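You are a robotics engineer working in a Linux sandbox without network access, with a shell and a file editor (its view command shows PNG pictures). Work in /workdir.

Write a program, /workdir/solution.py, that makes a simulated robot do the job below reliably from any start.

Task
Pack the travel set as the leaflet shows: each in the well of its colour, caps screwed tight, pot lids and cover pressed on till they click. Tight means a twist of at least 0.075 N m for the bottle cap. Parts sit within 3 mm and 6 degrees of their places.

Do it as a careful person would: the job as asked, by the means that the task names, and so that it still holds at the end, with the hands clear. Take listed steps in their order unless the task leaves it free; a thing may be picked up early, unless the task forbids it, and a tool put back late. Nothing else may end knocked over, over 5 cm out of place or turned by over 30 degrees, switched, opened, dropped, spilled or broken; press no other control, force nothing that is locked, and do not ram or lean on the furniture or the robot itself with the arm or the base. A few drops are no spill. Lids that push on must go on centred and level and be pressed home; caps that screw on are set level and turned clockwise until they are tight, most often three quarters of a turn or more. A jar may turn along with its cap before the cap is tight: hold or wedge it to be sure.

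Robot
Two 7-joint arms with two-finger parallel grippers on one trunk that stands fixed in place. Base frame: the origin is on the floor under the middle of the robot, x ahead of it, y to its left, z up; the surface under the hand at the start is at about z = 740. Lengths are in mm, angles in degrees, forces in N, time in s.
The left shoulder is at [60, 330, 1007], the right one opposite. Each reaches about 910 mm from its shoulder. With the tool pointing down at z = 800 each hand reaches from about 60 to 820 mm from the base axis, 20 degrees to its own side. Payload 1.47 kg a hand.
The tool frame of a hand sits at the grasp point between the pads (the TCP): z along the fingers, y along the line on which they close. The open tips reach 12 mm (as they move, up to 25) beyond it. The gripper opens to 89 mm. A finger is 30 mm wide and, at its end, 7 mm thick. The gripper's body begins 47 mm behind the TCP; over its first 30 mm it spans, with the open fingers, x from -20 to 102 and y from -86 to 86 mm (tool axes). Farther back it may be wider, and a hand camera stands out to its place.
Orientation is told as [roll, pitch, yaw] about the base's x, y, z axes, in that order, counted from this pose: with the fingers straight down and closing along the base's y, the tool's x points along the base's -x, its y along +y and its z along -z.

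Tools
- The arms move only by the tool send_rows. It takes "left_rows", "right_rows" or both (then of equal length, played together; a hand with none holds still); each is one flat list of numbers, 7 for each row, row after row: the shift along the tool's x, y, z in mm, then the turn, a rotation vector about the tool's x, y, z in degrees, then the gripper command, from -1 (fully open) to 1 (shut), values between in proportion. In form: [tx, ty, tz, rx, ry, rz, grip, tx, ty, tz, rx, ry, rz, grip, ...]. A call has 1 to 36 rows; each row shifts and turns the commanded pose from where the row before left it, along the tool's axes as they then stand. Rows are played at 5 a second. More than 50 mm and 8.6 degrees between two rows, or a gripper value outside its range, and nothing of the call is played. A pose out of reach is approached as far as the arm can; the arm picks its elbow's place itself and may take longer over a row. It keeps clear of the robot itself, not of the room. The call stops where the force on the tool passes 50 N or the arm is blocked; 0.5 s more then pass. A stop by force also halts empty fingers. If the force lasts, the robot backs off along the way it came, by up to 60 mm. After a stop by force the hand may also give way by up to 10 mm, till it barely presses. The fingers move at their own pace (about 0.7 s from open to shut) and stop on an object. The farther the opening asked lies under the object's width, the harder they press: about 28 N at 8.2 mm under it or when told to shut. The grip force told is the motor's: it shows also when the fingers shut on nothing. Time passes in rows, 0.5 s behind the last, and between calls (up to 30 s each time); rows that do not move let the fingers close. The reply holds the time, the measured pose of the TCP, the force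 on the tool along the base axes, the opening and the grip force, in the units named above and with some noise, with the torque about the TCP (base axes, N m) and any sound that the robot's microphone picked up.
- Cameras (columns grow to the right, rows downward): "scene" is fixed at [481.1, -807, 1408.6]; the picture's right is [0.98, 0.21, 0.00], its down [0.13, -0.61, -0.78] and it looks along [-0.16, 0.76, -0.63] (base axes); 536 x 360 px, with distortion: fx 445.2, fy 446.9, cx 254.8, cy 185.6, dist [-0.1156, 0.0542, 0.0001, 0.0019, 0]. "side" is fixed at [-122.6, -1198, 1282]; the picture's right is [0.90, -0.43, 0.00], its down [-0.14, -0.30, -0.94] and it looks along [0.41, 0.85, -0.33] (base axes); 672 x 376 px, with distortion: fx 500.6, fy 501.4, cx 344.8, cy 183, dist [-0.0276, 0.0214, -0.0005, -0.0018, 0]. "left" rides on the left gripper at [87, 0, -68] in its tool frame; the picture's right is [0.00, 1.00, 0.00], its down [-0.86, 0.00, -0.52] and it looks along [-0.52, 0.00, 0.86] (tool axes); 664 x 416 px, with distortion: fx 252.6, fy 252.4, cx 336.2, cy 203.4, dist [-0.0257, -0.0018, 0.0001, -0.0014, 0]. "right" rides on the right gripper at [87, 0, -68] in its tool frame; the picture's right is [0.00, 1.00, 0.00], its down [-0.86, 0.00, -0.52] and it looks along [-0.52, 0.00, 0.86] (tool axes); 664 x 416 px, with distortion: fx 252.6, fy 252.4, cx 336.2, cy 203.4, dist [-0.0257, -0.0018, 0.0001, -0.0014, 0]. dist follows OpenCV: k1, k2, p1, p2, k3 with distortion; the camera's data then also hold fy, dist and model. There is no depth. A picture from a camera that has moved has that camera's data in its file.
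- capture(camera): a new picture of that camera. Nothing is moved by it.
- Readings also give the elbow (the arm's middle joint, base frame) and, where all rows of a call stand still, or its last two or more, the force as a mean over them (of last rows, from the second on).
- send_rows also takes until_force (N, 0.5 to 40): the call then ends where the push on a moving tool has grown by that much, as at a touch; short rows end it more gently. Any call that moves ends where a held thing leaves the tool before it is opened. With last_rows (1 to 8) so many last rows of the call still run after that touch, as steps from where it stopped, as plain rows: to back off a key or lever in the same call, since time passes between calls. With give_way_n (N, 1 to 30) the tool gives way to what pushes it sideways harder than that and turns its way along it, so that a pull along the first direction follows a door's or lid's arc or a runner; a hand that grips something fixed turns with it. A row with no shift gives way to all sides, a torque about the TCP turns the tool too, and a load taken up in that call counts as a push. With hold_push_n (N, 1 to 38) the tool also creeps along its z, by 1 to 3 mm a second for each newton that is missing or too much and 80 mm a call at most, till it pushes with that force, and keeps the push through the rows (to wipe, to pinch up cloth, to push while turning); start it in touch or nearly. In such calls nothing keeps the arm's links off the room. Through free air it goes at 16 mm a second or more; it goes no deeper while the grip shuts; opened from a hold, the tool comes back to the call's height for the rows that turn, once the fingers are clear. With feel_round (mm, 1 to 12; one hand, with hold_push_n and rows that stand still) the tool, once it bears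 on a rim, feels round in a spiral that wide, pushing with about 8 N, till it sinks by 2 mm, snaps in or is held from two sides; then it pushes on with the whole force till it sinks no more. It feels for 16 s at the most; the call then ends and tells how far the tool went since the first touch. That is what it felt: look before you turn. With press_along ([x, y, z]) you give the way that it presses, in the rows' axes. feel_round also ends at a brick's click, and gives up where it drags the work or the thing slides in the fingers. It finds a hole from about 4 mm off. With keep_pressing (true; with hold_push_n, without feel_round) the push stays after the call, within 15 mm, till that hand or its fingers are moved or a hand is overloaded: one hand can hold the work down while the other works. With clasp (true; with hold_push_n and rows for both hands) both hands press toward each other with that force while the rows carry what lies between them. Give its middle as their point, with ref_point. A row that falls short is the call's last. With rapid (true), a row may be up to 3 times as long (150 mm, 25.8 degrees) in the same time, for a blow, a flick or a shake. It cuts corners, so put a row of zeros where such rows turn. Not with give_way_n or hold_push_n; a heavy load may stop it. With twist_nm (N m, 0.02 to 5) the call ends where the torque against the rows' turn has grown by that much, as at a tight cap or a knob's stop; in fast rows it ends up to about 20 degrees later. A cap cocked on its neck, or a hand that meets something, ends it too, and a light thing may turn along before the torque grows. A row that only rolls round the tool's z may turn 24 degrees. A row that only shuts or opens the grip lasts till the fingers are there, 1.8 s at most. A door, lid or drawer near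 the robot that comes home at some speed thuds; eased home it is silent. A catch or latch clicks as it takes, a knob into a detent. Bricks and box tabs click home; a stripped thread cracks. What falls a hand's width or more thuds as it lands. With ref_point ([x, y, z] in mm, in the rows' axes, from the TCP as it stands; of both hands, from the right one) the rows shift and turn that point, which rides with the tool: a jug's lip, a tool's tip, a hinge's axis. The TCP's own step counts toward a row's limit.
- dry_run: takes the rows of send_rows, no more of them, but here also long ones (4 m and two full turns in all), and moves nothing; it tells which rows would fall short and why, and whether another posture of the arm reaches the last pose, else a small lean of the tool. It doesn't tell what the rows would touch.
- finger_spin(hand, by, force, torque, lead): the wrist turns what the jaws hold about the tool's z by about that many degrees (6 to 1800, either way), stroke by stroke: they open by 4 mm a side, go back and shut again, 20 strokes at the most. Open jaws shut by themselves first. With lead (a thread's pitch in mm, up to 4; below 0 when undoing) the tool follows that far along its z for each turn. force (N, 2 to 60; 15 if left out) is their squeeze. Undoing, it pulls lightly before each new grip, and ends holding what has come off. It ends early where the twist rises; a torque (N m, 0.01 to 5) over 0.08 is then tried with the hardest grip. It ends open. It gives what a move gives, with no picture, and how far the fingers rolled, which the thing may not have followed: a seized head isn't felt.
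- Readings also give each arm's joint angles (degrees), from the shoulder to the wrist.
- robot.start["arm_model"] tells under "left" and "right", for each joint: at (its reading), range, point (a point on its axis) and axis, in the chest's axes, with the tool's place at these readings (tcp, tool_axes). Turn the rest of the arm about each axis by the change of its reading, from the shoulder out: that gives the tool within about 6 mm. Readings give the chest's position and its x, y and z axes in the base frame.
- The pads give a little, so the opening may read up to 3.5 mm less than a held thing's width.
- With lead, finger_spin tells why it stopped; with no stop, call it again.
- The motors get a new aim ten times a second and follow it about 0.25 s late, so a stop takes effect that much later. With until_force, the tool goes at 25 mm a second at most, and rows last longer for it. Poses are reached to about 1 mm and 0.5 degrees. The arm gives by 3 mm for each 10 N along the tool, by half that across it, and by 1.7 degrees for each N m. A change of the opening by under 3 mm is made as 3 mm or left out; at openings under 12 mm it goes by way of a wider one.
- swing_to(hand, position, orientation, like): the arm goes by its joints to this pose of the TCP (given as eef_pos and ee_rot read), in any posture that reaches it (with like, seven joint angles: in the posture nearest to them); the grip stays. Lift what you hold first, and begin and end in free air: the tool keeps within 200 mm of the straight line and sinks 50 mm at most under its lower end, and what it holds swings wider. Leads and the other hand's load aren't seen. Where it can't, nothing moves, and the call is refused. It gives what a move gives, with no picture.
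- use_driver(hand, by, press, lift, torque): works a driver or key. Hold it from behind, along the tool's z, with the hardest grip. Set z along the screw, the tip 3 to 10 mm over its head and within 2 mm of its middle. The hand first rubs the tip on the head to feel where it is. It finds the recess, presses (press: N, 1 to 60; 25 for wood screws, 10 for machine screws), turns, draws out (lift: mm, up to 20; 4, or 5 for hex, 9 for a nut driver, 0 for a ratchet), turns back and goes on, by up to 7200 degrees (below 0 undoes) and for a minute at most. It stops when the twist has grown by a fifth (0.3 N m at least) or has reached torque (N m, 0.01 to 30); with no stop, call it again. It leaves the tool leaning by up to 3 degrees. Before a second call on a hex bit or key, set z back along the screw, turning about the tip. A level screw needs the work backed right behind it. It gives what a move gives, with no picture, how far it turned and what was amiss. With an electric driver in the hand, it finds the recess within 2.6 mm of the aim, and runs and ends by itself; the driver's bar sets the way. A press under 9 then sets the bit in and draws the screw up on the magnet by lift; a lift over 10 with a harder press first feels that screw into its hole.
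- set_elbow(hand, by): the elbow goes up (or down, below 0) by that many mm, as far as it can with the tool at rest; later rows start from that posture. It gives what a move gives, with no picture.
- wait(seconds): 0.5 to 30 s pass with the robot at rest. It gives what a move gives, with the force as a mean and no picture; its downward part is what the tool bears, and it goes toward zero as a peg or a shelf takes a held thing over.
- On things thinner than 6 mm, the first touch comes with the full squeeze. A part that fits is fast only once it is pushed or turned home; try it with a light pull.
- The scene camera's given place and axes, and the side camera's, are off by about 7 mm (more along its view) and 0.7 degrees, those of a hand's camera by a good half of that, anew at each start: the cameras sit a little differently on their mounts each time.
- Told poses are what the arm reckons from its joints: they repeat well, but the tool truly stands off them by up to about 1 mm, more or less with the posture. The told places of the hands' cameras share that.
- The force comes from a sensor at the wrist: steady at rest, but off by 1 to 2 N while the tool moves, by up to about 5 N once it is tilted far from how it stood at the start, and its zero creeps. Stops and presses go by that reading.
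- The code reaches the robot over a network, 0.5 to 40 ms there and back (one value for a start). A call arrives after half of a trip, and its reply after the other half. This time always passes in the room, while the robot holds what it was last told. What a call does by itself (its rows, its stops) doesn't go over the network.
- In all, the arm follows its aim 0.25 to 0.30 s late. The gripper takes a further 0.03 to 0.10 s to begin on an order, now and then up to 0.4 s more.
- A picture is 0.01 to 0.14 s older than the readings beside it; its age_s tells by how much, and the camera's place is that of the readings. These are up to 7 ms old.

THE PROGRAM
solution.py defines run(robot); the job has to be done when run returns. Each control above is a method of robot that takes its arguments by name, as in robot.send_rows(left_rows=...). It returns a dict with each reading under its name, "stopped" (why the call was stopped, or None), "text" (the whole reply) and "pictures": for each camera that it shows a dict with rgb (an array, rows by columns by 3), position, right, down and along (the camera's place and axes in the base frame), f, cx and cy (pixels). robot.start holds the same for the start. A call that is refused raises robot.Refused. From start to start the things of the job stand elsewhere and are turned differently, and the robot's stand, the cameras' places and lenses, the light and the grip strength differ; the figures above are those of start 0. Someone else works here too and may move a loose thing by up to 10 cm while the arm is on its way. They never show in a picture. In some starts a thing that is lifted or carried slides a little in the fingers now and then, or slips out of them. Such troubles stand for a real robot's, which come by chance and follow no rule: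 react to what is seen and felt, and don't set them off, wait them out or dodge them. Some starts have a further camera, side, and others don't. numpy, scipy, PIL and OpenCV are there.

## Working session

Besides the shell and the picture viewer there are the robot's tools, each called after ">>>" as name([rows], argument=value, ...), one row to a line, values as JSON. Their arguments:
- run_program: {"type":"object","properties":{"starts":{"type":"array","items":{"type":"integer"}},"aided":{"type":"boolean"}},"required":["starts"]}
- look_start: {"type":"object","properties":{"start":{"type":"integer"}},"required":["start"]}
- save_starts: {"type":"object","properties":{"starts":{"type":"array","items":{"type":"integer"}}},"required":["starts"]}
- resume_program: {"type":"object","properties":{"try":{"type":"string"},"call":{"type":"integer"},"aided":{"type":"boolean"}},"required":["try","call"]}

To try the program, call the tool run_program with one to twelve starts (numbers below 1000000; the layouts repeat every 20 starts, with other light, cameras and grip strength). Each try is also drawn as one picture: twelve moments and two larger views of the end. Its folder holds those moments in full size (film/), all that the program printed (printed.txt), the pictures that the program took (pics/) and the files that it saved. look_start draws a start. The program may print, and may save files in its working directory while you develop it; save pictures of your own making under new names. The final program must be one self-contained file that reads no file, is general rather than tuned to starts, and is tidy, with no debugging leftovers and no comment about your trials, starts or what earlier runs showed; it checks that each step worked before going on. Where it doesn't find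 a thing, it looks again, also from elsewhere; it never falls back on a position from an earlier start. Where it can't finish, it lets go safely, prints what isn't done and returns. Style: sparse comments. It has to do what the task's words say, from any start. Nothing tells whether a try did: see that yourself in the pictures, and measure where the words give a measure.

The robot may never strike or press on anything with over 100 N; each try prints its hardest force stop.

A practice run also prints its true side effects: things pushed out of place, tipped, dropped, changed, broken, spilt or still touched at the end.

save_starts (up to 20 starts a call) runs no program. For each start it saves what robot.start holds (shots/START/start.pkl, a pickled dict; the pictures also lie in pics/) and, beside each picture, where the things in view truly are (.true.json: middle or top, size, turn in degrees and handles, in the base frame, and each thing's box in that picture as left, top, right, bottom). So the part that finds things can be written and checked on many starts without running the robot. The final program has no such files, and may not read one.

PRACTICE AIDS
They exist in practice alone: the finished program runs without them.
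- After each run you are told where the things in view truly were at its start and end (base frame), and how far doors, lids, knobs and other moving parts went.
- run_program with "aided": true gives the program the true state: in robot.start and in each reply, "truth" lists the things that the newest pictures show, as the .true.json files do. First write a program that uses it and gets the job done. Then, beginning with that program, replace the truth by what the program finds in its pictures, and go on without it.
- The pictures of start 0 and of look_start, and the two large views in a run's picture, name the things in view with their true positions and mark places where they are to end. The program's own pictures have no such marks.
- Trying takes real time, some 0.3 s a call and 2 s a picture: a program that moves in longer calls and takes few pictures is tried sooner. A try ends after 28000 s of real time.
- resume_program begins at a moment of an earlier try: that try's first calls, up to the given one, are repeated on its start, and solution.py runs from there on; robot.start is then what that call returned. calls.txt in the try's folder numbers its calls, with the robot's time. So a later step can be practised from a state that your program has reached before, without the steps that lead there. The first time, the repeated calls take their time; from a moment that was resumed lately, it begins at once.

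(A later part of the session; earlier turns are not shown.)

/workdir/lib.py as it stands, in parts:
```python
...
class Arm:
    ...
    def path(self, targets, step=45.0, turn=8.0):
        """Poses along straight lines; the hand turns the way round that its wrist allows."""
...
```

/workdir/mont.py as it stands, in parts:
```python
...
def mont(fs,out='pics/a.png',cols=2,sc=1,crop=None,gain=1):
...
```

>>> run_program(starts=[84,90,91,92,93,94,95,96,97,98,99])

```text
start 84: the program ran to its end; ended at 927 s after 615 calls; force stops 0; side effects: none; picture: runs/050_start84/film.png
truly, at the start (base frame, mm): travel case middle [453.0, -15.0, 758.0], turned -90.0 degrees; travel bottle middle [360.0, -116.0, 780.0], turned -12.0 degrees; cream pot middle [361.0, 208.0, 757.0], turned 84.0 degrees; travel bottle middle [381.0, 7.0, 780.0], turned 101.0 degrees; cream pot middle [464.0, -176.0, 761.0], turned -150.0 degrees; travel bottle middle [428.0, -263.0, 774.0], turned -53.0 degrees; bottle cap middle [466.0, 132.0, 754.0], turned 49.0 degrees; pot lid middle [293.0, 13.0, 752.0], turned -114.0 degrees; bottle cap middle [310.0, -135.0, 754.0], turned -90.0 degrees; pot lid middle [278.0, 136.0, 749.0], turned 174.0 degrees; bottle cap middle [276.0, -79.0, 752.0], turned -122.0 degrees; case cover middle [540.0, -15.0, 786.0], turned -90.0 degrees; black work board middle [428.0, -15.0, 743.0], turned -90.0 degrees; travel leaflet middle [728.0, -105.0, 873.0], turned -93.0 degrees; yellow t-shirt middle [382.0, -502.0, 763.0], its own corners (two of the hem, then the upper outer ends) [[293.0, -522.0, 742.0], [363.0, -581.0, 755.0], [437.0, -590.0, 751.0], [347.0, -401.0, 741.0]], the middle of its top edge [489.0, -535.0,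 754.0], 24% lying open
truly, at the end (base frame, mm): travel case middle [455.0, -10.0, 758.0], turned -92.0 degrees; travel bottle middle [458.0, 76.0, 786.0], turned -94.0 degrees; cream pot middle [456.0, 34.0, 769.0], turned 6.0 degrees; travel bottle middle [455.0, -10.0, 786.0], turned 86.0 degrees; cream pot middle [453.0, -52.0, 769.0], turned -79.0 degrees; travel bottle middle [452.0, -96.0, 786.0], turned -94.0 degrees; bottle cap middle [458.0, 76.0, 817.0], turned -147.0 degrees; pot lid middle [456.0, 34.0, 786.0], turned -147.0 degrees; bottle cap middle [455.0, -10.0, 817.0], turned -49.0 degrees; pot lid middle [453.0, -52.0, 786.0], turned 175.0 degrees; bottle cap middle [452.0, -96.0, 817.0], turned -75.0 degrees; case cover middle [455.0, -10.0, 792.0], turned -92.0 degrees; yellow t-shirt middle [382.0, -502.0, 763.0], its own corners (two of the hem, then the upper outer ends) [[293.0, -522.0, 742.0], [363.0, -581.0, 755.0], [437.0, -590.0, 751.0], [347.0, -401.0, 741.0]], the middle of its top edge [489.0, -535.0, 754.0], 24% lying open; folded white t-shirt middle [618.0, -514.0, 770.0], turned -89.0 degrees; folded teal t-shirt middle [624.0, -508.0, 750.0], turned -91.0 degrees
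the fingers missed the purple lid
The set is packed.

start 90: the program ran to its end; ended at 907 s after 616 calls; force stops 0; side effects: none; picture: runs/050_start90/film.png
truly, at the start (base frame, mm): travel case middle [507.0, -50.0, 758.0], turned -87.0 degrees; travel bottle middle [414.0, -286.0, 774.0], turned 162.0 degrees; cream pot middle [523.0, 121.0, 757.0], turned -50.0 degrees; travel bottle middle [594.0, -257.0, 774.0], turned -120.0 degrees; cream pot middle [422.0, -114.0, 763.0], turned -129.0 degrees; travel bottle middle [380.0, -51.0, 780.0], turned 126.0 degrees; bottle cap middle [327.0, 132.0, 748.0], turned 158.0 degrees; pot lid middle [420.0, 49.0, 752.0], turned -166.0 degrees; bottle cap middle [367.0, -188.0, 754.0], turned 97.0 degrees; pot lid middle [334.0, 26.0, 752.0], turned 97.0 degrees; bottle cap middle [335.0, -142.0, 752.0], turned -115.0 degrees; case cover middle [594.0, -46.0, 786.0], turned -87.0 degrees; black work board middle [482.0, -52.0, 743.0], turned -87.0 degrees; yellow t-shirt middle [432.0, -552.0, 763.0], its own corners (two of the hem, then the upper outer ends) [[343.0, -572.0, 742.0], [413.0, -631.0, 755.0], [488.0, -640.0, 751.0], [397.0, -451.0, 741.0]], the middle of its top edge [539.0, -585.0, 754.0], 24% lying open
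truly, at the end (base frame, mm): travel case middle [506.0, -40.0, 758.0], turned -90.0 degrees; travel bottle middle [506.0, 46.0, 786.0], turned -91.0 degrees; cream pot middle [506.0, 4.0, 769.0], turned 131.0 degrees; travel bottle middle [507.0, -40.0, 786.0], turned -92.0 degrees; cream pot middle [507.0, -82.0, 769.0], turned -69.0 degrees; travel bottle middle [507.0, -126.0, 786.0], turned 88.0 degrees; bottle cap middle [506.0, 46.0, 817.0], turned 96.0 degrees; pot lid middle [506.0, 4.0, 786.0], turned -121.0 degrees; bottle cap middle [507.0, -40.0, 817.0], turned 111.0 degrees; pot lid middle [507.0, -82.0, 786.0], turned 52.0 degrees; bottle cap middle [507.0, -126.0, 817.0], turned -83.0 degrees; case cover middle [506.0, -40.0, 792.0], turned -90.0 degrees; yellow t-shirt middle [432.0, -552.0, 763.0], its own corners (two of the hem, then the upper outer ends) [[343.0, -572.0, 742.0], [413.0, -631.0, 755.0], [488.0, -640.0, 751.0], [397.0, -451.0, 741.0]], the middle of its top edge [539.0, -585.0, 754.0], 24% lying open; folded white t-shirt middle [668.0, -564.0, 770.0], turned -89.0 degrees
the fingers missed the blue cap
The set is packed.

start 91: the program ran to its end; ended at 829 s after 552 calls; force stops 0; side effects: none; picture: runs/050_start91/film.png
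truly, at the start (base frame, mm): travel case middle [403.0, -121.0, 758.0], turned -89.0 degrees; travel bottle middle [415.0, -342.0, 774.0], turned -42.0 degrees; cream pot middle [264.0, 90.0, 757.0], turned 128.0 degrees; travel bottle middle [332.0, -143.0, 780.0], turned -96.0 degrees; cream pot middle [300.0, -335.0, 757.0], turned 95.0 degrees; travel bottle middle [428.0, -269.0, 780.0], turned -106.0 degrees; bottle cap middle [241.0, -6.0, 754.0], turned -14.0 degrees; pot lid middle [406.0, 109.0, 746.0], turned -1.0 degrees; bottle cap middle [258.0, -212.0, 754.0], turned 32.0 degrees; pot lid middle [403.0, 32.0, 751.0], turned -83.0 degrees; bottle cap middle [322.0, -3.0, 754.0], turned -107.0 degrees; case cover middle [490.0, -120.0, 786.0], turned -89.0 degrees; travel leaflet middle [669.0, -35.0, 873.0], turned -87.0 degrees; black work board middle [378.0, -121.0, 743.0], turned -89.0 degrees
truly, at the end (base frame, mm): travel case middle [408.0, -110.0, 758.0], turned -92.0 degrees; travel bottle middle [411.0, -25.0, 786.0], turned 88.0 degrees; cream pot middle [409.0, -67.0, 769.0], turned 79.0 degrees; travel bottle middle [408.0, -110.0, 786.0], turned -94.0 degrees; cream pot middle [405.0, -153.0, 769.0], turned -175.0 degrees; travel bottle middle [405.0, -196.0, 786.0], turned -94.0 degrees; bottle cap middle [411.0, -25.0, 817.0], turned 13.0 degrees; pot lid middle [409.0, -67.0, 786.0], turned -64.0 degrees; bottle cap middle [408.0, -110.0, 817.0], turned 16.0 degrees; pot lid middle [405.0, -153.0, 786.0], turned -53.0 degrees; bottle cap middle [405.0, -196.0, 817.0], turned -63.0 degrees; case cover middle [408.0, -110.0, 792.0], turned -92.0 degrees; yellow t-shirt middle [332.0, -602.0, 763.0], its own corners (two of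 the hem, then the upper outer ends) [[243.0, -622.0, 742.0], [313.0, -681.0, 755.0], [388.0, -690.0, 751.0], [297.0, -501.0, 741.0]], the middle of its top edge [439.0, -635.0, 754.0], 24% lying open; folded white t-shirt middle [568.0, -614.0, 770.0], turned -89.0 degrees; folded teal t-shirt middle [575.0, -608.0, 750.0], turned -91.0 degrees
The set is packed.

start 92: the program ran to its end; ended at 929 s after 610 calls; force stops 0; side effects: none; picture: runs/050_start92/film.png
truly, at the start (base frame, mm): travel case middle [435.0, -115.0, 758.0], turned -91.0 degrees; travel bottle middle [340.0, -248.0, 780.0], turned 1.0 degrees; cream pot middle [298.0, 99.0, 757.0], turned -157.0 degrees; travel bottle middle [356.0, -54.0, 780.0], turned -91.0 degrees; cream pot middle [416.0, -276.0, 761.0], turned -32.0 degrees; travel bottle middle [490.0, -348.0, 774.0], turned -89.0 degrees; bottle cap middle [468.0, 43.0, 752.0], turned 127.0 degrees; pot lid middle [292.0, -112.0, 752.0], turned -91.0 degrees; bottle cap middle [287.0, -361.0, 748.0], turned 23.0 degrees; pot lid middle [347.0, 11.0, 752.0], turned -97.0 degrees; bottle cap middle [442.0, 122.0, 748.0], turned -33.0 degrees; case cover middle [534.0, -73.0, 775.0], turned 91.0 degrees; black work board middle [410.0, -115.0, 743.0], turned -91.0 degrees; travel leaflet middle [724.0, -207.0, 873.0], turned -91.0 degrees
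truly, at the end (base frame, mm): travel case middle [438.0, -111.0, 758.0], turned -90.0 degrees; travel bottle middle [439.0, -25.0, 786.0], turned 89.0 degrees; cream pot middle [438.0, -68.0, 769.0], turned 156.0 degrees; travel bottle middle [438.0, -111.0, 786.0], turned -93.0 degrees; cream pot middle [437.0, -154.0, 769.0], turned 44.0 degrees; travel bottle middle [438.0, -197.0, 786.0], turned -93.0 degrees; bottle cap middle [439.0, -25.0, 817.0], turned 66.0 degrees; pot lid middle [438.0, -68.0, 786.0], turned -46.0 degrees; bottle cap middle [438.0, -111.0, 817.0], turned 124.0 degrees; pot lid middle [437.0, -154.0, 786.0], turned -53.0 degrees; bottle cap middle [438.0, -197.0, 817.0], turned -93.0 degrees; case cover middle [438.0, -111.0, 792.0], turned 90.0 degrees; yellow t-shirt middle [382.0, -602.0, 763.0], its own corners (two of the hem, then the upper outer ends) [[293.0, -622.0, 742.0], [363.0, -681.0, 755.0], [438.0, -690.0, 751.0], [347.0, -501.0, 741.0]], the middle of its top edge [489.0, -635.0, 754.0], 24% lying open; folded white t-shirt middle [618.0, -614.0, 770.0], turned -89.0 degrees; folded teal t-shirt middle [625.0, -608.0, 750.0], turned -91.0 degrees
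The set is packed.

start 93: the program ran to its end; ended at 917 s after 600 calls; force stops 0; side effects: none; picture: runs/050_start93/film.png
truly, at the start (base frame, mm): travel case middle [447.0, -9.0, 758.0], turned -90.0 degrees; travel bottle middle [345.0, -249.0, 774.0], turned -141.0 degrees; cream pot middle [331.0, 199.0, 757.0], turned -168.0 degrees; travel bottle middle [366.0, 50.0, 780.0], turned -90.0 degrees; cream pot middle [416.0, -171.0, 761.0], turned -162.0 degrees; travel bottle middle [371.0, -35.0, 780.0], turned -14.0 degrees; bottle cap middle [272.0, 48.0, 753.0], turned 84.0 degrees; pot lid middle [329.0, 108.0, 752.0], turned -102.0 degrees; bottle cap middle [272.0, -116.0, 753.0], turned -42.0 degrees; pot lid middle [451.0, 191.0, 746.0], turned -121.0 degrees; bottle cap middle [304.0, -70.0, 754.0], turned -90.0 degrees; case cover middle [534.0, -9.0, 786.0], turned -90.0 degrees; black work board middle [422.0, -10.0, 743.0], turned -90.0 degrees; travel leaflet middle [725.0, -131.0, 873.0], turned -103.0 degrees
truly, at the end (base frame, mm): travel case middle [444.0, -5.0, 758.0], turned -93.0 degrees; travel bottle middle [448.0, 81.0, 786.0], turned -95.0 degrees; cream pot middle [446.0, 39.0, 769.0], turned 131.0 degrees; travel bottle middle [444.0, -5.0, 786.0], turned -95.0 degrees; cream pot middle [441.0, -47.0, 769.0], turned -102.0 degrees; travel bottle middle [439.0, -90.0, 786.0], turned -95.0 degrees; bottle cap middle [448.0, 81.0, 817.0], turned 20.0 degrees; pot lid middle [446.0, 39.0, 786.0], turned -134.0 degrees; bottle cap middle [444.0, -5.0, 817.0], turned -135.0 degrees; pot lid middle [441.0, -47.0, 786.0], turned 148.0 degrees; bottle cap middle [439.0, -90.0, 817.0], turned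 -49.0 degrees; case cover middle [444.0, -5.0, 792.0], turned -93.0 degrees; yellow t-shirt middle [382.0, -502.0, 763.0], its own corners (two of the hem, then the upper outer ends) [[293.0, -522.0, 742.0], [363.0, -581.0, 755.0], [437.0, -590.0, 751.0], [347.0, -401.0, 741.0]], the middle of its top edge [489.0, -535.0, 754.0], 24% lying open; folded white t-shirt middle [618.0, -514.0, 770.0], turned -89.0 degrees; folded teal t-shirt middle [624.0, -508.0, 750.0], turned -91.0 degrees
The set is packed.

start 94: the program ran to its end; ended at 1155 s after 760 calls; force stops 0; side effects: none; picture: runs/050_start94/film.png
truly, at the start (base frame, mm): travel case middle [453.0, -115.0, 758.0], turned -90.0 degrees; travel bottle middle [377.0, -90.0, 780.0], turned 7.0 degrees; cream pot middle [302.0, -114.0, 763.0], turned 51.0 degrees; travel bottle middle [318.0, -181.0, 780.0], turned 178.0 degrees; cream pot middle [340.0, -237.0, 763.0], turned -180.0 degrees; travel bottle middle [339.0, -312.0, 774.0], turned 102.0 degrees; bottle cap middle [318.0, 41.0, 753.0], turned 47.0 degrees; pot lid middle [519.0, 42.0, 750.0], turned 66.0 degrees; bottle cap middle [278.0, -236.0, 753.0], turned 119.0 degrees; pot lid middle [474.0, 135.0, 746.0], turned 132.0 degrees; bottle cap middle [302.0, -57.0, 754.0], turned 129.0 degrees; case cover middle [540.0, -115.0, 786.0], turned -90.0 degrees; black work board middle [428.0, -115.0, 743.0], turned -90.0 degrees; travel leaflet middle [753.0, -68.0, 873.0], turned -95.0 degrees
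truly, at the end (base frame, mm): travel case middle [459.0, -107.0, 758.0], turned -89.0 degrees; travel bottle middle [457.0, -21.0, 786.0], turned -91.0 degrees; cream pot middle [458.0, -65.0, 769.0], turned 100.0 degrees; travel bottle middle [459.0, -107.0, 786.0], turned -91.0 degrees; cream pot middle [460.0, -150.0, 769.0], turned -102.0 degrees; travel bottle middle [461.0, -193.0, 786.0], turned 89.0 degrees; bottle cap middle [457.0, -21.0, 817.0], turned 68.0 degrees; pot lid middle [458.0, -65.0, 786.0], turned 99.0 degrees; bottle cap middle [459.0, -107.0, 817.0], turned 55.0 degrees; pot lid middle [460.0, -150.0, 787.0], turned 73.0 degrees; bottle cap middle [461.0, -193.0, 817.0], turned 174.0 degrees; case cover middle [459.0, -108.0, 793.0], turned -89.0 degrees; yellow t-shirt middle [382.0, -602.0, 763.0], its own corners (two of the hem, then the upper outer ends) [[293.0, -622.0, 742.0], [363.0, -681.0, 755.0], [438.0, -690.0, 751.0], [347.0, -501.0, 741.0]], the middle of its top edge [489.0, -635.0, 754.0], 24% lying open; folded white t-shirt middle [618.0, -614.0, 770.0], turned -89.0 degrees; folded teal t-shirt middle [625.0, -608.0, 750.0], turned -91.0 degrees
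the pink bottle slid in the fingers
the green bottle slipped out of the fingers
there is no room round the yellow lid
The set is packed.

start 95: the program ran to its end; ended at 905 s after 610 calls; force stops 0; side effects: none; picture: runs/050_start95/film.png
truly, at the start (base frame, mm): travel case middle [413.0, -126.0, 758.0], turned -93.0 degrees; travel bottle middle [271.0, -290.0, 774.0], turned -8.0 degrees; cream pot middle [408.0, 88.0, 757.0], turned -163.0 degrees; travel bottle middle [337.0, -61.0, 780.0], turned -93.0 degrees; cream pot middle [448.0, -300.0, 757.0], turned -128.0 degrees; travel bottle middle [334.0, -121.0, 780.0], turned -93.0 degrees; bottle cap middle [239.0, -99.0, 753.0], turned -172.0 degrees; pot lid middle [350.0, -9.0, 752.0], turned -52.0 degrees; bottle cap middle [245.0, -162.0, 754.0], turned 162.0 degrees; pot lid middle [264.0, -43.0, 752.0], turned 48.0 degrees; bottle cap middle [255.0, 84.0, 748.0], turned 90.0 degrees; case cover middle [500.0, -131.0, 786.0], turned -93.0 degrees; travel leaflet middle [686.0, -129.0, 873.0], turned -88.0 degrees; black work board middle [388.0, -124.0, 743.0], turned -93.0 degrees; folded white t-shirt middle [568.0, -614.0, 770.0], turned -89.0 degrees; yellow t-shirt middle [332.0, -602.0, 763.0], its own corners (two of the hem, then the upper outer ends) [[243.0, -622.0, 742.0], [313.0, -681.0, 755.0], [388.0, -690.0, 751.0], [297.0, -501.0, 741.0]], the middle of its top edge [439.0, -635.0, 754.0], 24% lying open
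truly, at the end (base frame, mm): travel case middle [407.0, -124.0, 758.0], turned -95.0 degrees; travel bottle middle [415.0, -39.0, 786.0], turned 83.0 degrees; cream pot middle [410.0, -81.0, 769.0], turned -171.0 degrees; travel bottle middle [407.0, -124.0, 786.0], turned -98.0 degrees; cream pot middle [402.0, -167.0, 769.0], turned 46.0 degrees; travel bottle middle [399.0, -210.0, 786.0], turned -97.0 degrees; bottle cap middle [415.0, -38.0, 817.0], turned 140.0 degrees; pot lid middle [410.0, -81.0, 787.0], turned -103.0 degrees; bottle cap middle [407.0, -124.0, 817.0], turned 143.0 degrees; pot lid middle [402.0, -167.0, 786.0], turned 72.0 degrees; bottle cap middle [399.0, -210.0, 817.0], turned 50.0 degrees; case cover middle [407.0, -124.0, 792.0], turned -95.0 degrees; yellow t-shirt middle [332.0, -602.0, 763.0], its own corners (two of the hem, then the upper outer ends) [[243.0, -622.0, 742.0], [313.0, -681.0, 755.0], [388.0, -690.0, 751.0], [297.0, -501.0, 741.0]], the middle of its top edge [439.0, -635.0, 754.0], 24% lying open; folded white t-shirt middle [568.0, -614.0, 770.0], turned -89.0 degrees
the yellow pot slid in the fingers
the yellow pot slipped out of the fingers
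The set is packed.

start 96: the program ran to its end; ended at 819 s after 548 calls; force stops 0; side effects: none; picture: runs/050_start96/film.png
truly, at the start (base frame, mm): travel case middle [403.0, -65.0, 758.0], turned -90.0 degrees; travel bottle middle [411.0, -306.0, 774.0], turned 128.0 degrees; cream pot middle [442.0, 150.0, 757.0], turned 73.0 degrees; travel bottle middle [322.0, -184.0, 780.0], turned 62.0 degrees; cream pot middle [322.0, -306.0, 757.0], turned -120.0 degrees; travel bottle middle [331.0, -116.0, 780.0], turned 127.0 degrees; bottle cap middle [245.0, 50.0, 754.0], turned -31.0 degrees; pot lid middle [260.0, -65.0, 752.0], turned -90.0 degrees; bottle cap middle [247.0, -287.0, 748.0], turned 134.0 degrees; pot lid middle [264.0, 152.0, 746.0], turned -65.0 degrees; bottle cap middle [244.0, -183.0, 754.0], turned -119.0 degrees; case cover middle [490.0, -65.0, 786.0], turned -90.0 degrees; black work board middle [378.0, -65.0, 743.0], turned -90.0 degrees; travel leaflet middle [662.0, -72.0, 873.0], turned -93.0 degrees
truly, at the end (base frame, mm): travel case middle [398.0, -67.0, 758.0], turned -93.0 degrees; travel bottle middle [403.0, 18.0, 786.0], turned 85.0 degrees; cream pot middle [400.0, -25.0, 769.0], turned -5.0 degrees; travel bottle middle [398.0, -67.0, 786.0], turned 85.0 degrees; cream pot middle [396.0, -110.0, 769.0], turned -30.0 degrees; travel bottle middle [394.0, -153.0, 786.0], turned 85.0 degrees; bottle cap middle [403.0, 18.0, 817.0], turned -63.0 degrees; pot lid middle [400.0, -25.0, 786.0], turned -62.0 degrees; bottle cap middle [398.0, -67.0, 817.0], turned 117.0 degrees; pot lid middle [396.0, -110.0, 786.0], turned -112.0 degrees; bottle cap middle [394.0, -153.0, 817.0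], turned -135.0 degrees; case cover middle [398.0, -67.0, 792.0], turned -93.0 degrees; yellow t-shirt middle [332.0, -552.0, 763.0], its own corners (two of the hem, then the upper outer ends) [[243.0, -572.0, 742.0], [313.0, -631.0, 755.0], [388.0, -640.0, 751.0], [297.0, -451.0, 741.0]], the middle of its top edge [439.0, -585.0, 754.0], 24% lying open; folded white t-shirt middle [568.0, -564.0, 770.0], turned -89.0 degrees; folded teal t-shirt middle [574.0, -558.0, 750.0], turned -91.0 degrees
The set is packed.

start 97: the program ran to its end; ended at 1153 s after 792 calls; force stops 0; side effects: none; picture: runs/050_start97/film.png
truly, at the start (base frame, mm): travel case middle [403.0, -115.0, 758.0], turned -90.0 degrees; travel bottle middle [274.0, -347.0, 774.0], turned 146.0 degrees; cream pot middle [366.0, 50.0, 761.0], turned 124.0 degrees; travel bottle middle [323.0, -55.0, 780.0], turned -90.0 degrees; cream pot middle [355.0, -326.0, 757.0], turned -138.0 degrees; travel bottle middle [323.0, -115.0, 780.0], turned -90.0 degrees; bottle cap middle [450.0, 42.0, 753.0], turned -175.0 degrees; pot lid middle [260.0, -115.0, 752.0], turned -90.0 degrees; bottle cap middle [248.0, -193.0, 754.0], turned -113.0 degrees; pot lid middle [274.0, 82.0, 746.0], turned -65.0 degrees; bottle cap middle [228.0, -54.0, 753.0], turned -110.0 degrees; case cover middle [490.0, -115.0, 786.0], turned -90.0 degrees; black work board middle [378.0, -115.0, 743.0], turned -90.0 degrees; travel leaflet middle [707.0, -59.0, 873.0], turned -109.0 degrees
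truly, at the end (base frame, mm): travel case middle [408.0, -107.0, 758.0], turned -88.0 degrees; travel bottle middle [405.0, -21.0, 786.0], turned -90.0 degrees; cream pot middle [406.0, -64.0, 769.0], turned 83.0 degrees; travel bottle middle [408.0, -107.0, 786.0], turned -90.0 degrees; cream pot middle [409.0, -149.0, 769.0], turned -45.0 degrees; travel bottle middle [411.0, -193.0, 786.0], turned -90.0 degrees; bottle cap middle [405.0, -21.0, 817.0], turned 117.0 degrees; pot lid middle [406.0, -65.0, 787.0], turned -44.0 degrees; bottle cap middle [408.0, -107.0, 817.0], turned -128.0 degrees; pot lid middle [409.0, -149.0, 786.0], turned -109.0 degrees; bottle cap middle [411.0, -193.0, 817.0], turned -36.0 degrees; case cover middle [408.0, -107.0, 792.0], turned -88.0 degrees; yellow t-shirt middle [332.0, -602.0, 763.0], its own corners (two of the hem, then the upper outer ends) [[243.0, -622.0, 742.0], [313.0, -681.0, 755.0], [388.0, -690.0, 751.0], [297.0, -501.0, 741.0]], the middle of its top edge [439.0, -635.0, 754.0], 24% lying open; folded white t-shirt middle [568.0, -614.0, 770.0], turned -89.0 degrees; folded teal t-shirt middle [575.0, -608.0, 750.0], turned -91.0 degrees
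the fingers missed the pink cap
the pink cap slipped out of the fingers
the yellow pot slid in the fingers
the fingers met something at the purple lid
the purple lid isn't where it was
no hand can get there
The set is packed.

start 98: the program ran to its end; ended at 887 s after 588 calls; force stops 0; side effects: none; picture: runs/050_start98/film.png
truly, at the start (base frame, mm): travel case middle [403.0, 35.0, 758.0], turned -90.0 degrees; travel bottle middle [333.0, -197.0, 774.0], turned 90.0 degrees; cream pot middle [345.0, 235.0, 757.0], turned -89.0 degrees; travel bottle middle [323.0, 95.0, 780.0], turned -90.0 degrees; cream pot middle [314.0, -57.0, 763.0], turned -59.0 degrees; travel bottle middle [311.0, 20.0, 780.0], turned 118.0 degrees; bottle cap middle [254.0, 222.0, 748.0], turned -133.0 degrees; pot lid middle [246.0, 61.0, 752.0], turned -44.0 degrees; bottle cap middle [229.0, -121.0, 752.0], turned 168.0 degrees; pot lid middle [271.0, 152.0, 752.0], turned 67.0 degrees; bottle cap middle [258.0, -56.0, 754.0], turned -115.0 degrees; case cover middle [490.0, 35.0, 786.0], turned -90.0 degrees; black work board middle [378.0, 35.0, 743.0], turned -90.0 degrees; travel leaflet middle [675.0, 119.0, 873.0], turned -95.0 degrees
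truly, at the end (base frame, mm): travel case middle [412.0, 46.0, 758.0], turned -90.0 degrees; travel bottle middle [412.0, 132.0, 786.0], turned 88.0 degrees; cream pot middle [411.0, 90.0, 769.0], turned -164.0 degrees; travel bottle middle [411.0, 46.0, 786.0], turned -93.0 degrees; cream pot middle [412.0, 4.0, 769.0], turned -28.0 degrees; travel bottle middle [411.0, -39.0, 786.0], turned 87.0 degrees; bottle cap middle [412.0, 132.0, 817.0], turned -112.0 degrees; pot lid middle [411.0, 90.0, 786.0], turned -75.0 degrees; bottle cap middle [411.0, 46.0, 817.0], turned 179.0 degrees; pot lid middle [412.0, 4.0, 786.0], turned 21.0 degrees; bottle cap middle [411.0, -39.0, 817.0], turned -57.0 degrees; case cover middle [412.0, 46.0, 792.0], turned -90.0 degrees; yellow t-shirt middle [332.0, -452.0, 763.0], its own corners (two of the hem, then the upper outer ends) [[243.0, -472.0, 742.0], [313.0, -531.0, 755.0], [387.0, -540.0, 751.0], [297.0, -351.0, 741.0]], the middle of its top edge [439.0, -485.0, 754.0], 24% lying open; folded white t-shirt middle [568.0, -464.0, 770.0], turned -89.0 degrees; folded teal t-shirt middle [574.0, -458.0, 750.0], turned -91.0 degrees
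The set is packed.

start 99: the program ran to its end; ended at 786 s after 540 calls; force stops 0; side effects: none; picture: runs/050_start99/film.png
truly, at the start (base frame, mm): travel case middle [453.0, -115.0, 758.0], turned -90.0 degrees; travel bottle middle [358.0, -352.0, 774.0], turned 174.0 degrees; cream pot middle [302.0, -320.0, 757.0], turned -96.0 degrees; travel bottle middle [373.0, -55.0, 780.0], turned -90.0 degrees; cream pot middle [422.0, -351.0, 757.0], turned 22.0 degrees; travel bottle middle [386.0, -128.0, 780.0], turned 5.0 degrees; bottle cap middle [374.0, 102.0, 748.0], turned 73.0 degrees; pot lid middle [310.0, -115.0, 752.0], turned -90.0 degrees; bottle cap middle [284.0, 12.0, 754.0], turned 67.0 degrees; pot lid middle [310.0, -55.0, 752.0], turned -90.0 degrees; bottle cap middle [348.0, 27.0, 754.0], turned 68.0 degrees; case cover middle [540.0, -115.0, 786.0], turned -90.0 degrees; black work board middle [428.0, -115.0, 743.0], turned -90.0 degrees; travel leaflet middle [737.0, -181.0, 873.0], turned -103.0 degrees
truly, at the end (base frame, mm): travel case middle [456.0, -116.0, 758.0], turned -93.0 degrees; travel bottle middle [460.0, -30.0, 786.0], turned -95.0 degrees; cream pot middle [458.0, -73.0, 769.0], turned -10.0 degrees; travel bottle middle [456.0, -116.0, 786.0], turned -95.0 degrees; cream pot middle [454.0, -159.0, 769.0], turned 112.0 degrees; travel bottle middle [453.0, -202.0, 786.0], turned 85.0 degrees; bottle cap middle [460.0, -30.0, 817.0], turned 13.0 degrees; pot lid middle [458.0, -73.0, 786.0], turned -48.0 degrees; bottle cap middle [456.0, -116.0, 817.0], turned 38.0 degrees; pot lid middle [454.0, -159.0, 786.0], turned -47.0 degrees; bottle cap middle [453.0, -202.0, 817.0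], turned 51.0 degrees; case cover middle [456.0, -116.0, 792.0], turned -93.0 degrees; yellow t-shirt middle [382.0, -602.0, 763.0], its own corners (two of the hem, then the upper outer ends) [[293.0, -622.0, 742.0], [363.0, -681.0, 755.0], [438.0, -690.0, 751.0], [347.0, -501.0, 741.0]], the middle of its top edge [489.0, -635.0, 754.0], 24% lying open; folded white t-shirt middle [618.0, -614.0, 770.0], turned -89.0 degrees; folded teal t-shirt middle [625.0, -608.0, 750.0], turned -91.0 degrees
The set is packed.
```

View /workdir/runs/050_start97/film.png

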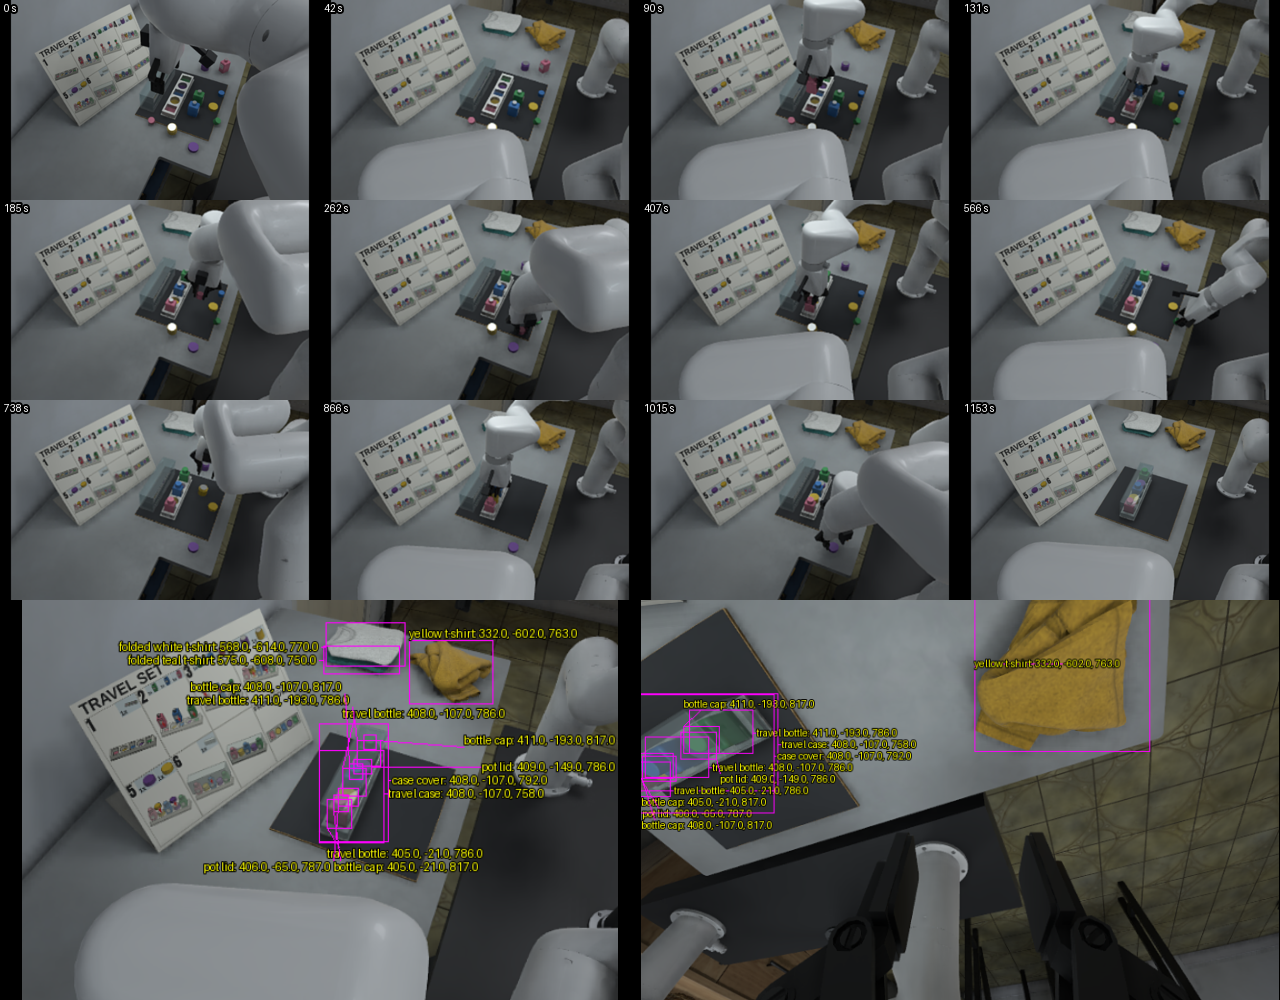

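```bash
cd /workdir && ls runs/050_start97 runs/050_start97/film && head -c 1500 runs/050_start97/calls.txt && cat tw.py && cat chk.py | head -40
```

```text
runs/050_start97:
calls.txt
film
film.png
pics
printed.txt
solution.py

runs/050_start97/film:
00_0s.png
01_42s.png
02_90s.png
03_131s.png
04_185s.png
05_262s.png
06_407s.png
07_566s.png
08_738s.png
09_866s.png
10_1015s.png
11_1153s.png
1 3.6 s send_rows
2 7.2 s send_rows
3 7.2 s dry_run
4 8.3 s send_rows
5 8.3 s capture
6 8.3 s dry_run
7 11.5 s send_rows
8 11.5 s capture
9 11.5 s dry_run
10 14.9 s send_rows
11 14.9 s capture
12 14.9 s dry_run
13 16.1 s send_rows
14 16.1 s capture
15 16.1 s dry_run
16 19.2 s send_rows
17 19.2 s capture
18 19.3 s dry_run
19 22.6 s send_rows
20 22.6 s capture
21 26.2 s send_rows
22 26.2 s dry_run
23 28.9 s send_rows
24 28.9 s capture
25 29.0 s dry_run
26 32.3 s send_rows
27 32.3 s capture
28 32.3 s dry_run
29 35.7 s send_rows
30 35.7 s capture
31 35.7 s dry_run
32 37.9 s send_rows
33 37.9 s capture
34 42.4 s send_rows
35 42.4 s dry_run
36 45.5 s send_rows
37 45.5 s capture
38 45.5 s dry_run
39 48.9 s send_rows
40 48.9 s capture
41 48.9 s dry_run
42 52.3 s send_rows
43 52.3 s capture
44 52.3 s dry_run
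45 54.6 s send_rows
46 54.6 s capture
47 69.4 s dry_run
48 73.5 s send_rows
49 73.5 s capture
50 74.5 s send_rows
51 75.5 s send_rows
52 76.5 s send_rows
53 77.4 s send_rows
54 81.2 s send_rows
55 82.6 s send_rows
56 82.6 s capture
57 84.1 s send_rows
58 85.8 s send_rows
59 85.8 s capture
60 90.1 s send_rows
61 90.1 s capture
62 94.1 s send_rows
63 95.0 s send_rows
64 96.0 s send_rows
65 96.9 s send_rows
66 101.5 s send_rows
67 102.4 s send_rows
68 103.8 s send_rows
69 103.8 s capture
70 103.9 s dry_run
71 105.7 s send_rows
72 105.7 s capture
73 106.7 s send_rows
74 107.7 s send_rows
75 108.6 s send_rows
76 109.6 s send_rows
77 113.5 s send_rows
78 114.7 s send_rows
79 114.7 s capimport glob,re,sys,numpy as np
out=[]
for f in sorted(sum((glob.glob(f'runs/{r}_*/calls_full.txt') for r in sys.argv[1:]),[])):
    caps=[];cur=None;prev=None
    for l in open(f):
        if ' send_rows ' not in l: continue
        who=l.split()[3]; arr=re.findall(r'\[([^\]]*)\]',l); yaw=float(arr[1].split(',')[2]); M=float(arr[3].split(',')[2]); j7=float(arr[4].split(',')[6])
        if who.startswith('feel<w<screw') and (cur is None or cur['ms']): cur=dict(t=0,ms=[],z=0); caps.append(cur)
        if who.startswith('grip<screw') and float(re.search(r' w([\d.]+)',l)[1])<30: cur['z']=M
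        if who.startswith('twist'):
            cur['t']+=abs(j7-prev); cur['ms'].append(M-cur['z'])
        prev=j7
    out+=[(c['t'],np.mean(c['ms'][-3:])) for c in caps]
    print(f.split('/')[1],[(round(c['t']),round(float(np.mean(c['ms'][-3:])),3)) for c in caps])
o=np.array(out); print(o.min(0),o.max(0))
import sys,glob,re,os
for d in sorted(glob.glob(f'runs/{sys.argv[1]}_*'),key=lambda d:int(d.split('start')[1])):
    print(os.path.basename(d),'|'.join(open(d+'/printed.txt').read().strip().splitlines()))
```

```bash
cd /workdir && grep -n capture runs/050_start97/calls.txt | awk '{print NR, $1,$2}' | awk '$3>880' | tr '\n' ';'; ls runs/050_start97/pics | grep png | tail -50 | tr '\n' ' '; cat mont.py
```

```text
101 596:596 881.6;102 610:610 905.7;103 613:613 908.9;104 616:616 912.3;105 619:619 913.5;106 622:622 916.7;107 625:625 920.0;108 629:629 934.8;109 639:639 951.5;110 642:642 954.7;111 645:645 957.8;112 648:648 961.0;113 651:651 962.2;114 654:654 965.4;115 657:657 968.6;116 660:660 971.7;117 669:669 988.0;118 672:672 991.2;119 675:675 994.6;120 678:678 995.7;121 681:681 998.9;122 684:684 1002.3;123 688:688 1011.1;124 695:695 1020.2;125 698:698 1023.3;126 700:700 1025.8;127 708:708 1036.7;128 728:728 1060.8;129 732:732 1067.7;130 735:735 1071.1;131 738:738 1075.0;132 741:741 1078.6;133 744:744 1081.4;134 747:747 1085.5;135 754:754 1094.6;136 758:758 1098.7;137 760:760 1100.1;138 769:769 1121.2;583_right.png 586_right.png 593_right.png 596_right.png 598_right.png 607_right.png 610_right.png 617_right.png 620_right.png 622_right.png 632_right.png 644_right.png 648_left.png 662_left.png 665_left.png 669_left.png 672_right.png 675_right.png 678_right.png 682_right.png 692_left.png 695_left.png 698_left.png 702_left.png 705_right.png 708_right.png 711_right.png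 714_right.png 723_left.png 726_left.png 729_left.png 732_right.png 735_right.png 738_right.png 742_left.png 750_left.png 753_left.png 755_left.png 763_left.png 783_left.png 787_right.png 791_right.png 794_right.png 797_right.png 800_right.png 803_right.png 810_right.png 814_right.png 816_right.png 825_right.png import cv2,sys,glob,numpy as np
def mont(fs,out='pics/a.png',cols=2,sc=1,crop=None,gain=1):
    ims=[cv2.imread(f) if isinstance(f,str) else f for f in fs]
    if crop: ims=[i[crop[1]:crop[3],crop[0]:crop[2]] for i in ims]
    ims=[cv2.resize(i,None,fx=sc,fy=sc,interpolation=cv2.INTER_CUBIC if sc>1 else cv2.INTER_AREA) for i in ims]
    h=max(i.shape[0] for i in ims); w=max(i.shape[1] for i in ims)
    ims=[np.pad(i,((0,h-i.shape[0]),(0,w-i.shape[1]),(0,0))) for i in ims]
    while len(ims)%cols: ims.append(ims[0]*0)
    cv2.imwrite(out,np.clip(np.vstack([np.hstack(ims[i:i+cols]) for i in range(0,len(ims),cols)])*float(gain),0,255).astype(np.uint8))
```

```bash
cd /workdir && python - <<'EOF'
from mont import mont
import glob,os
fs=sorted([f for f in glob.glob('runs/050_start97/pics/*.png') if not os.path.basename(f).startswith('000')],key=lambda f:int(os.path.basename(f).split('_')[0]))
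print(len(fs))
sel=[fs[i-1] for i in (101,108,109,110,123,124)]
print(sel)
mont(sel,'pics/a.png',2,1,gain=1.3)
EOF
sed -n '594,690p' runs/050_start97/calls.txt | awk '{printf "%s:%s:%s ", $1,$2,substr($4,1,4)}'
```

```text
138
['runs/050_start97/pics/648_left.png', 'runs/050_start97/pics/682_right.png', 'runs/050_start97/pics/692_left.png', 'runs/050_start97/pics/695_left.png', 'runs/050_start97/pics/742_left.png', 'runs/050_start97/pics/750_left.png']
594:878.7:dry_ 595:881.6:send 596:881.6:capt 597:885.5:send 598:886.5:send 599:887.4:send 600:890.0:send 601:893.3:send 602:894.2:send 603:896.0:send 604:896.9:send 605:897.9:send 606:900.4:send 607:904.6:send 608:904.6:dry_ 609:905.7:send 610:905.7:capt 611:905.8:dry_ 612:908.9:send 613:908.9:capt 614:908.9:dry_ 615:912.3:send 616:912.3:capt 617:912.3:dry_ 618:913.5:send 619:913.5:capt 620:913.5:dry_ 621:916.6:send 622:916.7:capt 623:916.7:dry_ 624:920.0:send 625:920.0:capt 626:927.3:send 627:927.3:dry_ 628:934.8:send 629:934.8:capt 630:935.6:send 631:936.6:send 632:937.3:send 633:938.3:send 634:946.0:send 635:947.0:send 636:950.3:send 637:950.3:dry_ 638:951.5:send 639:951.5:capt 640:951.5:dry_ 641:954.6:send 642:954.7:capt 643:954.7:dry_ 644:957.8:send 645:957.8:capt 646:957.9:dry_ 647:961.0:send 648:961.0:capt 649:961.0:dry_ 650:962.2:send 651:962.2:capt 652:962.2:dry_ 653:965.4:send 654:965.4:capt 655:965.4:dry_ 656:968.5:send 657:968.6:capt 658:968.6:dry_ 659:971.7:send 660:971.7:capt 661:979.5:send 662:980.5:send 663:981.2:send 664:982.1:send 665:984.5:send 666:986.9:send 667:986.9:dry_ 668:988.0:send 669:988.0:capt 670:988.0:dry_ 671:991.2:send 672:991.2:capt 673:991.2:dry_ 674:994.5:send 675:994.6:capt 676:994.6:dry_ 677:995.7:send 678:995.7:capt 679:995.8:dry_ 680:998.9:send 681:998.9:capt 682:998.9:dry_ 683:1002.3:send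 684:1002.3:capt 685:1006.7:send 686:1006.7:dry_ 687:1011.0:send 688:1011.1:capt 689:1014.7:send 690:1015.6:send 
```

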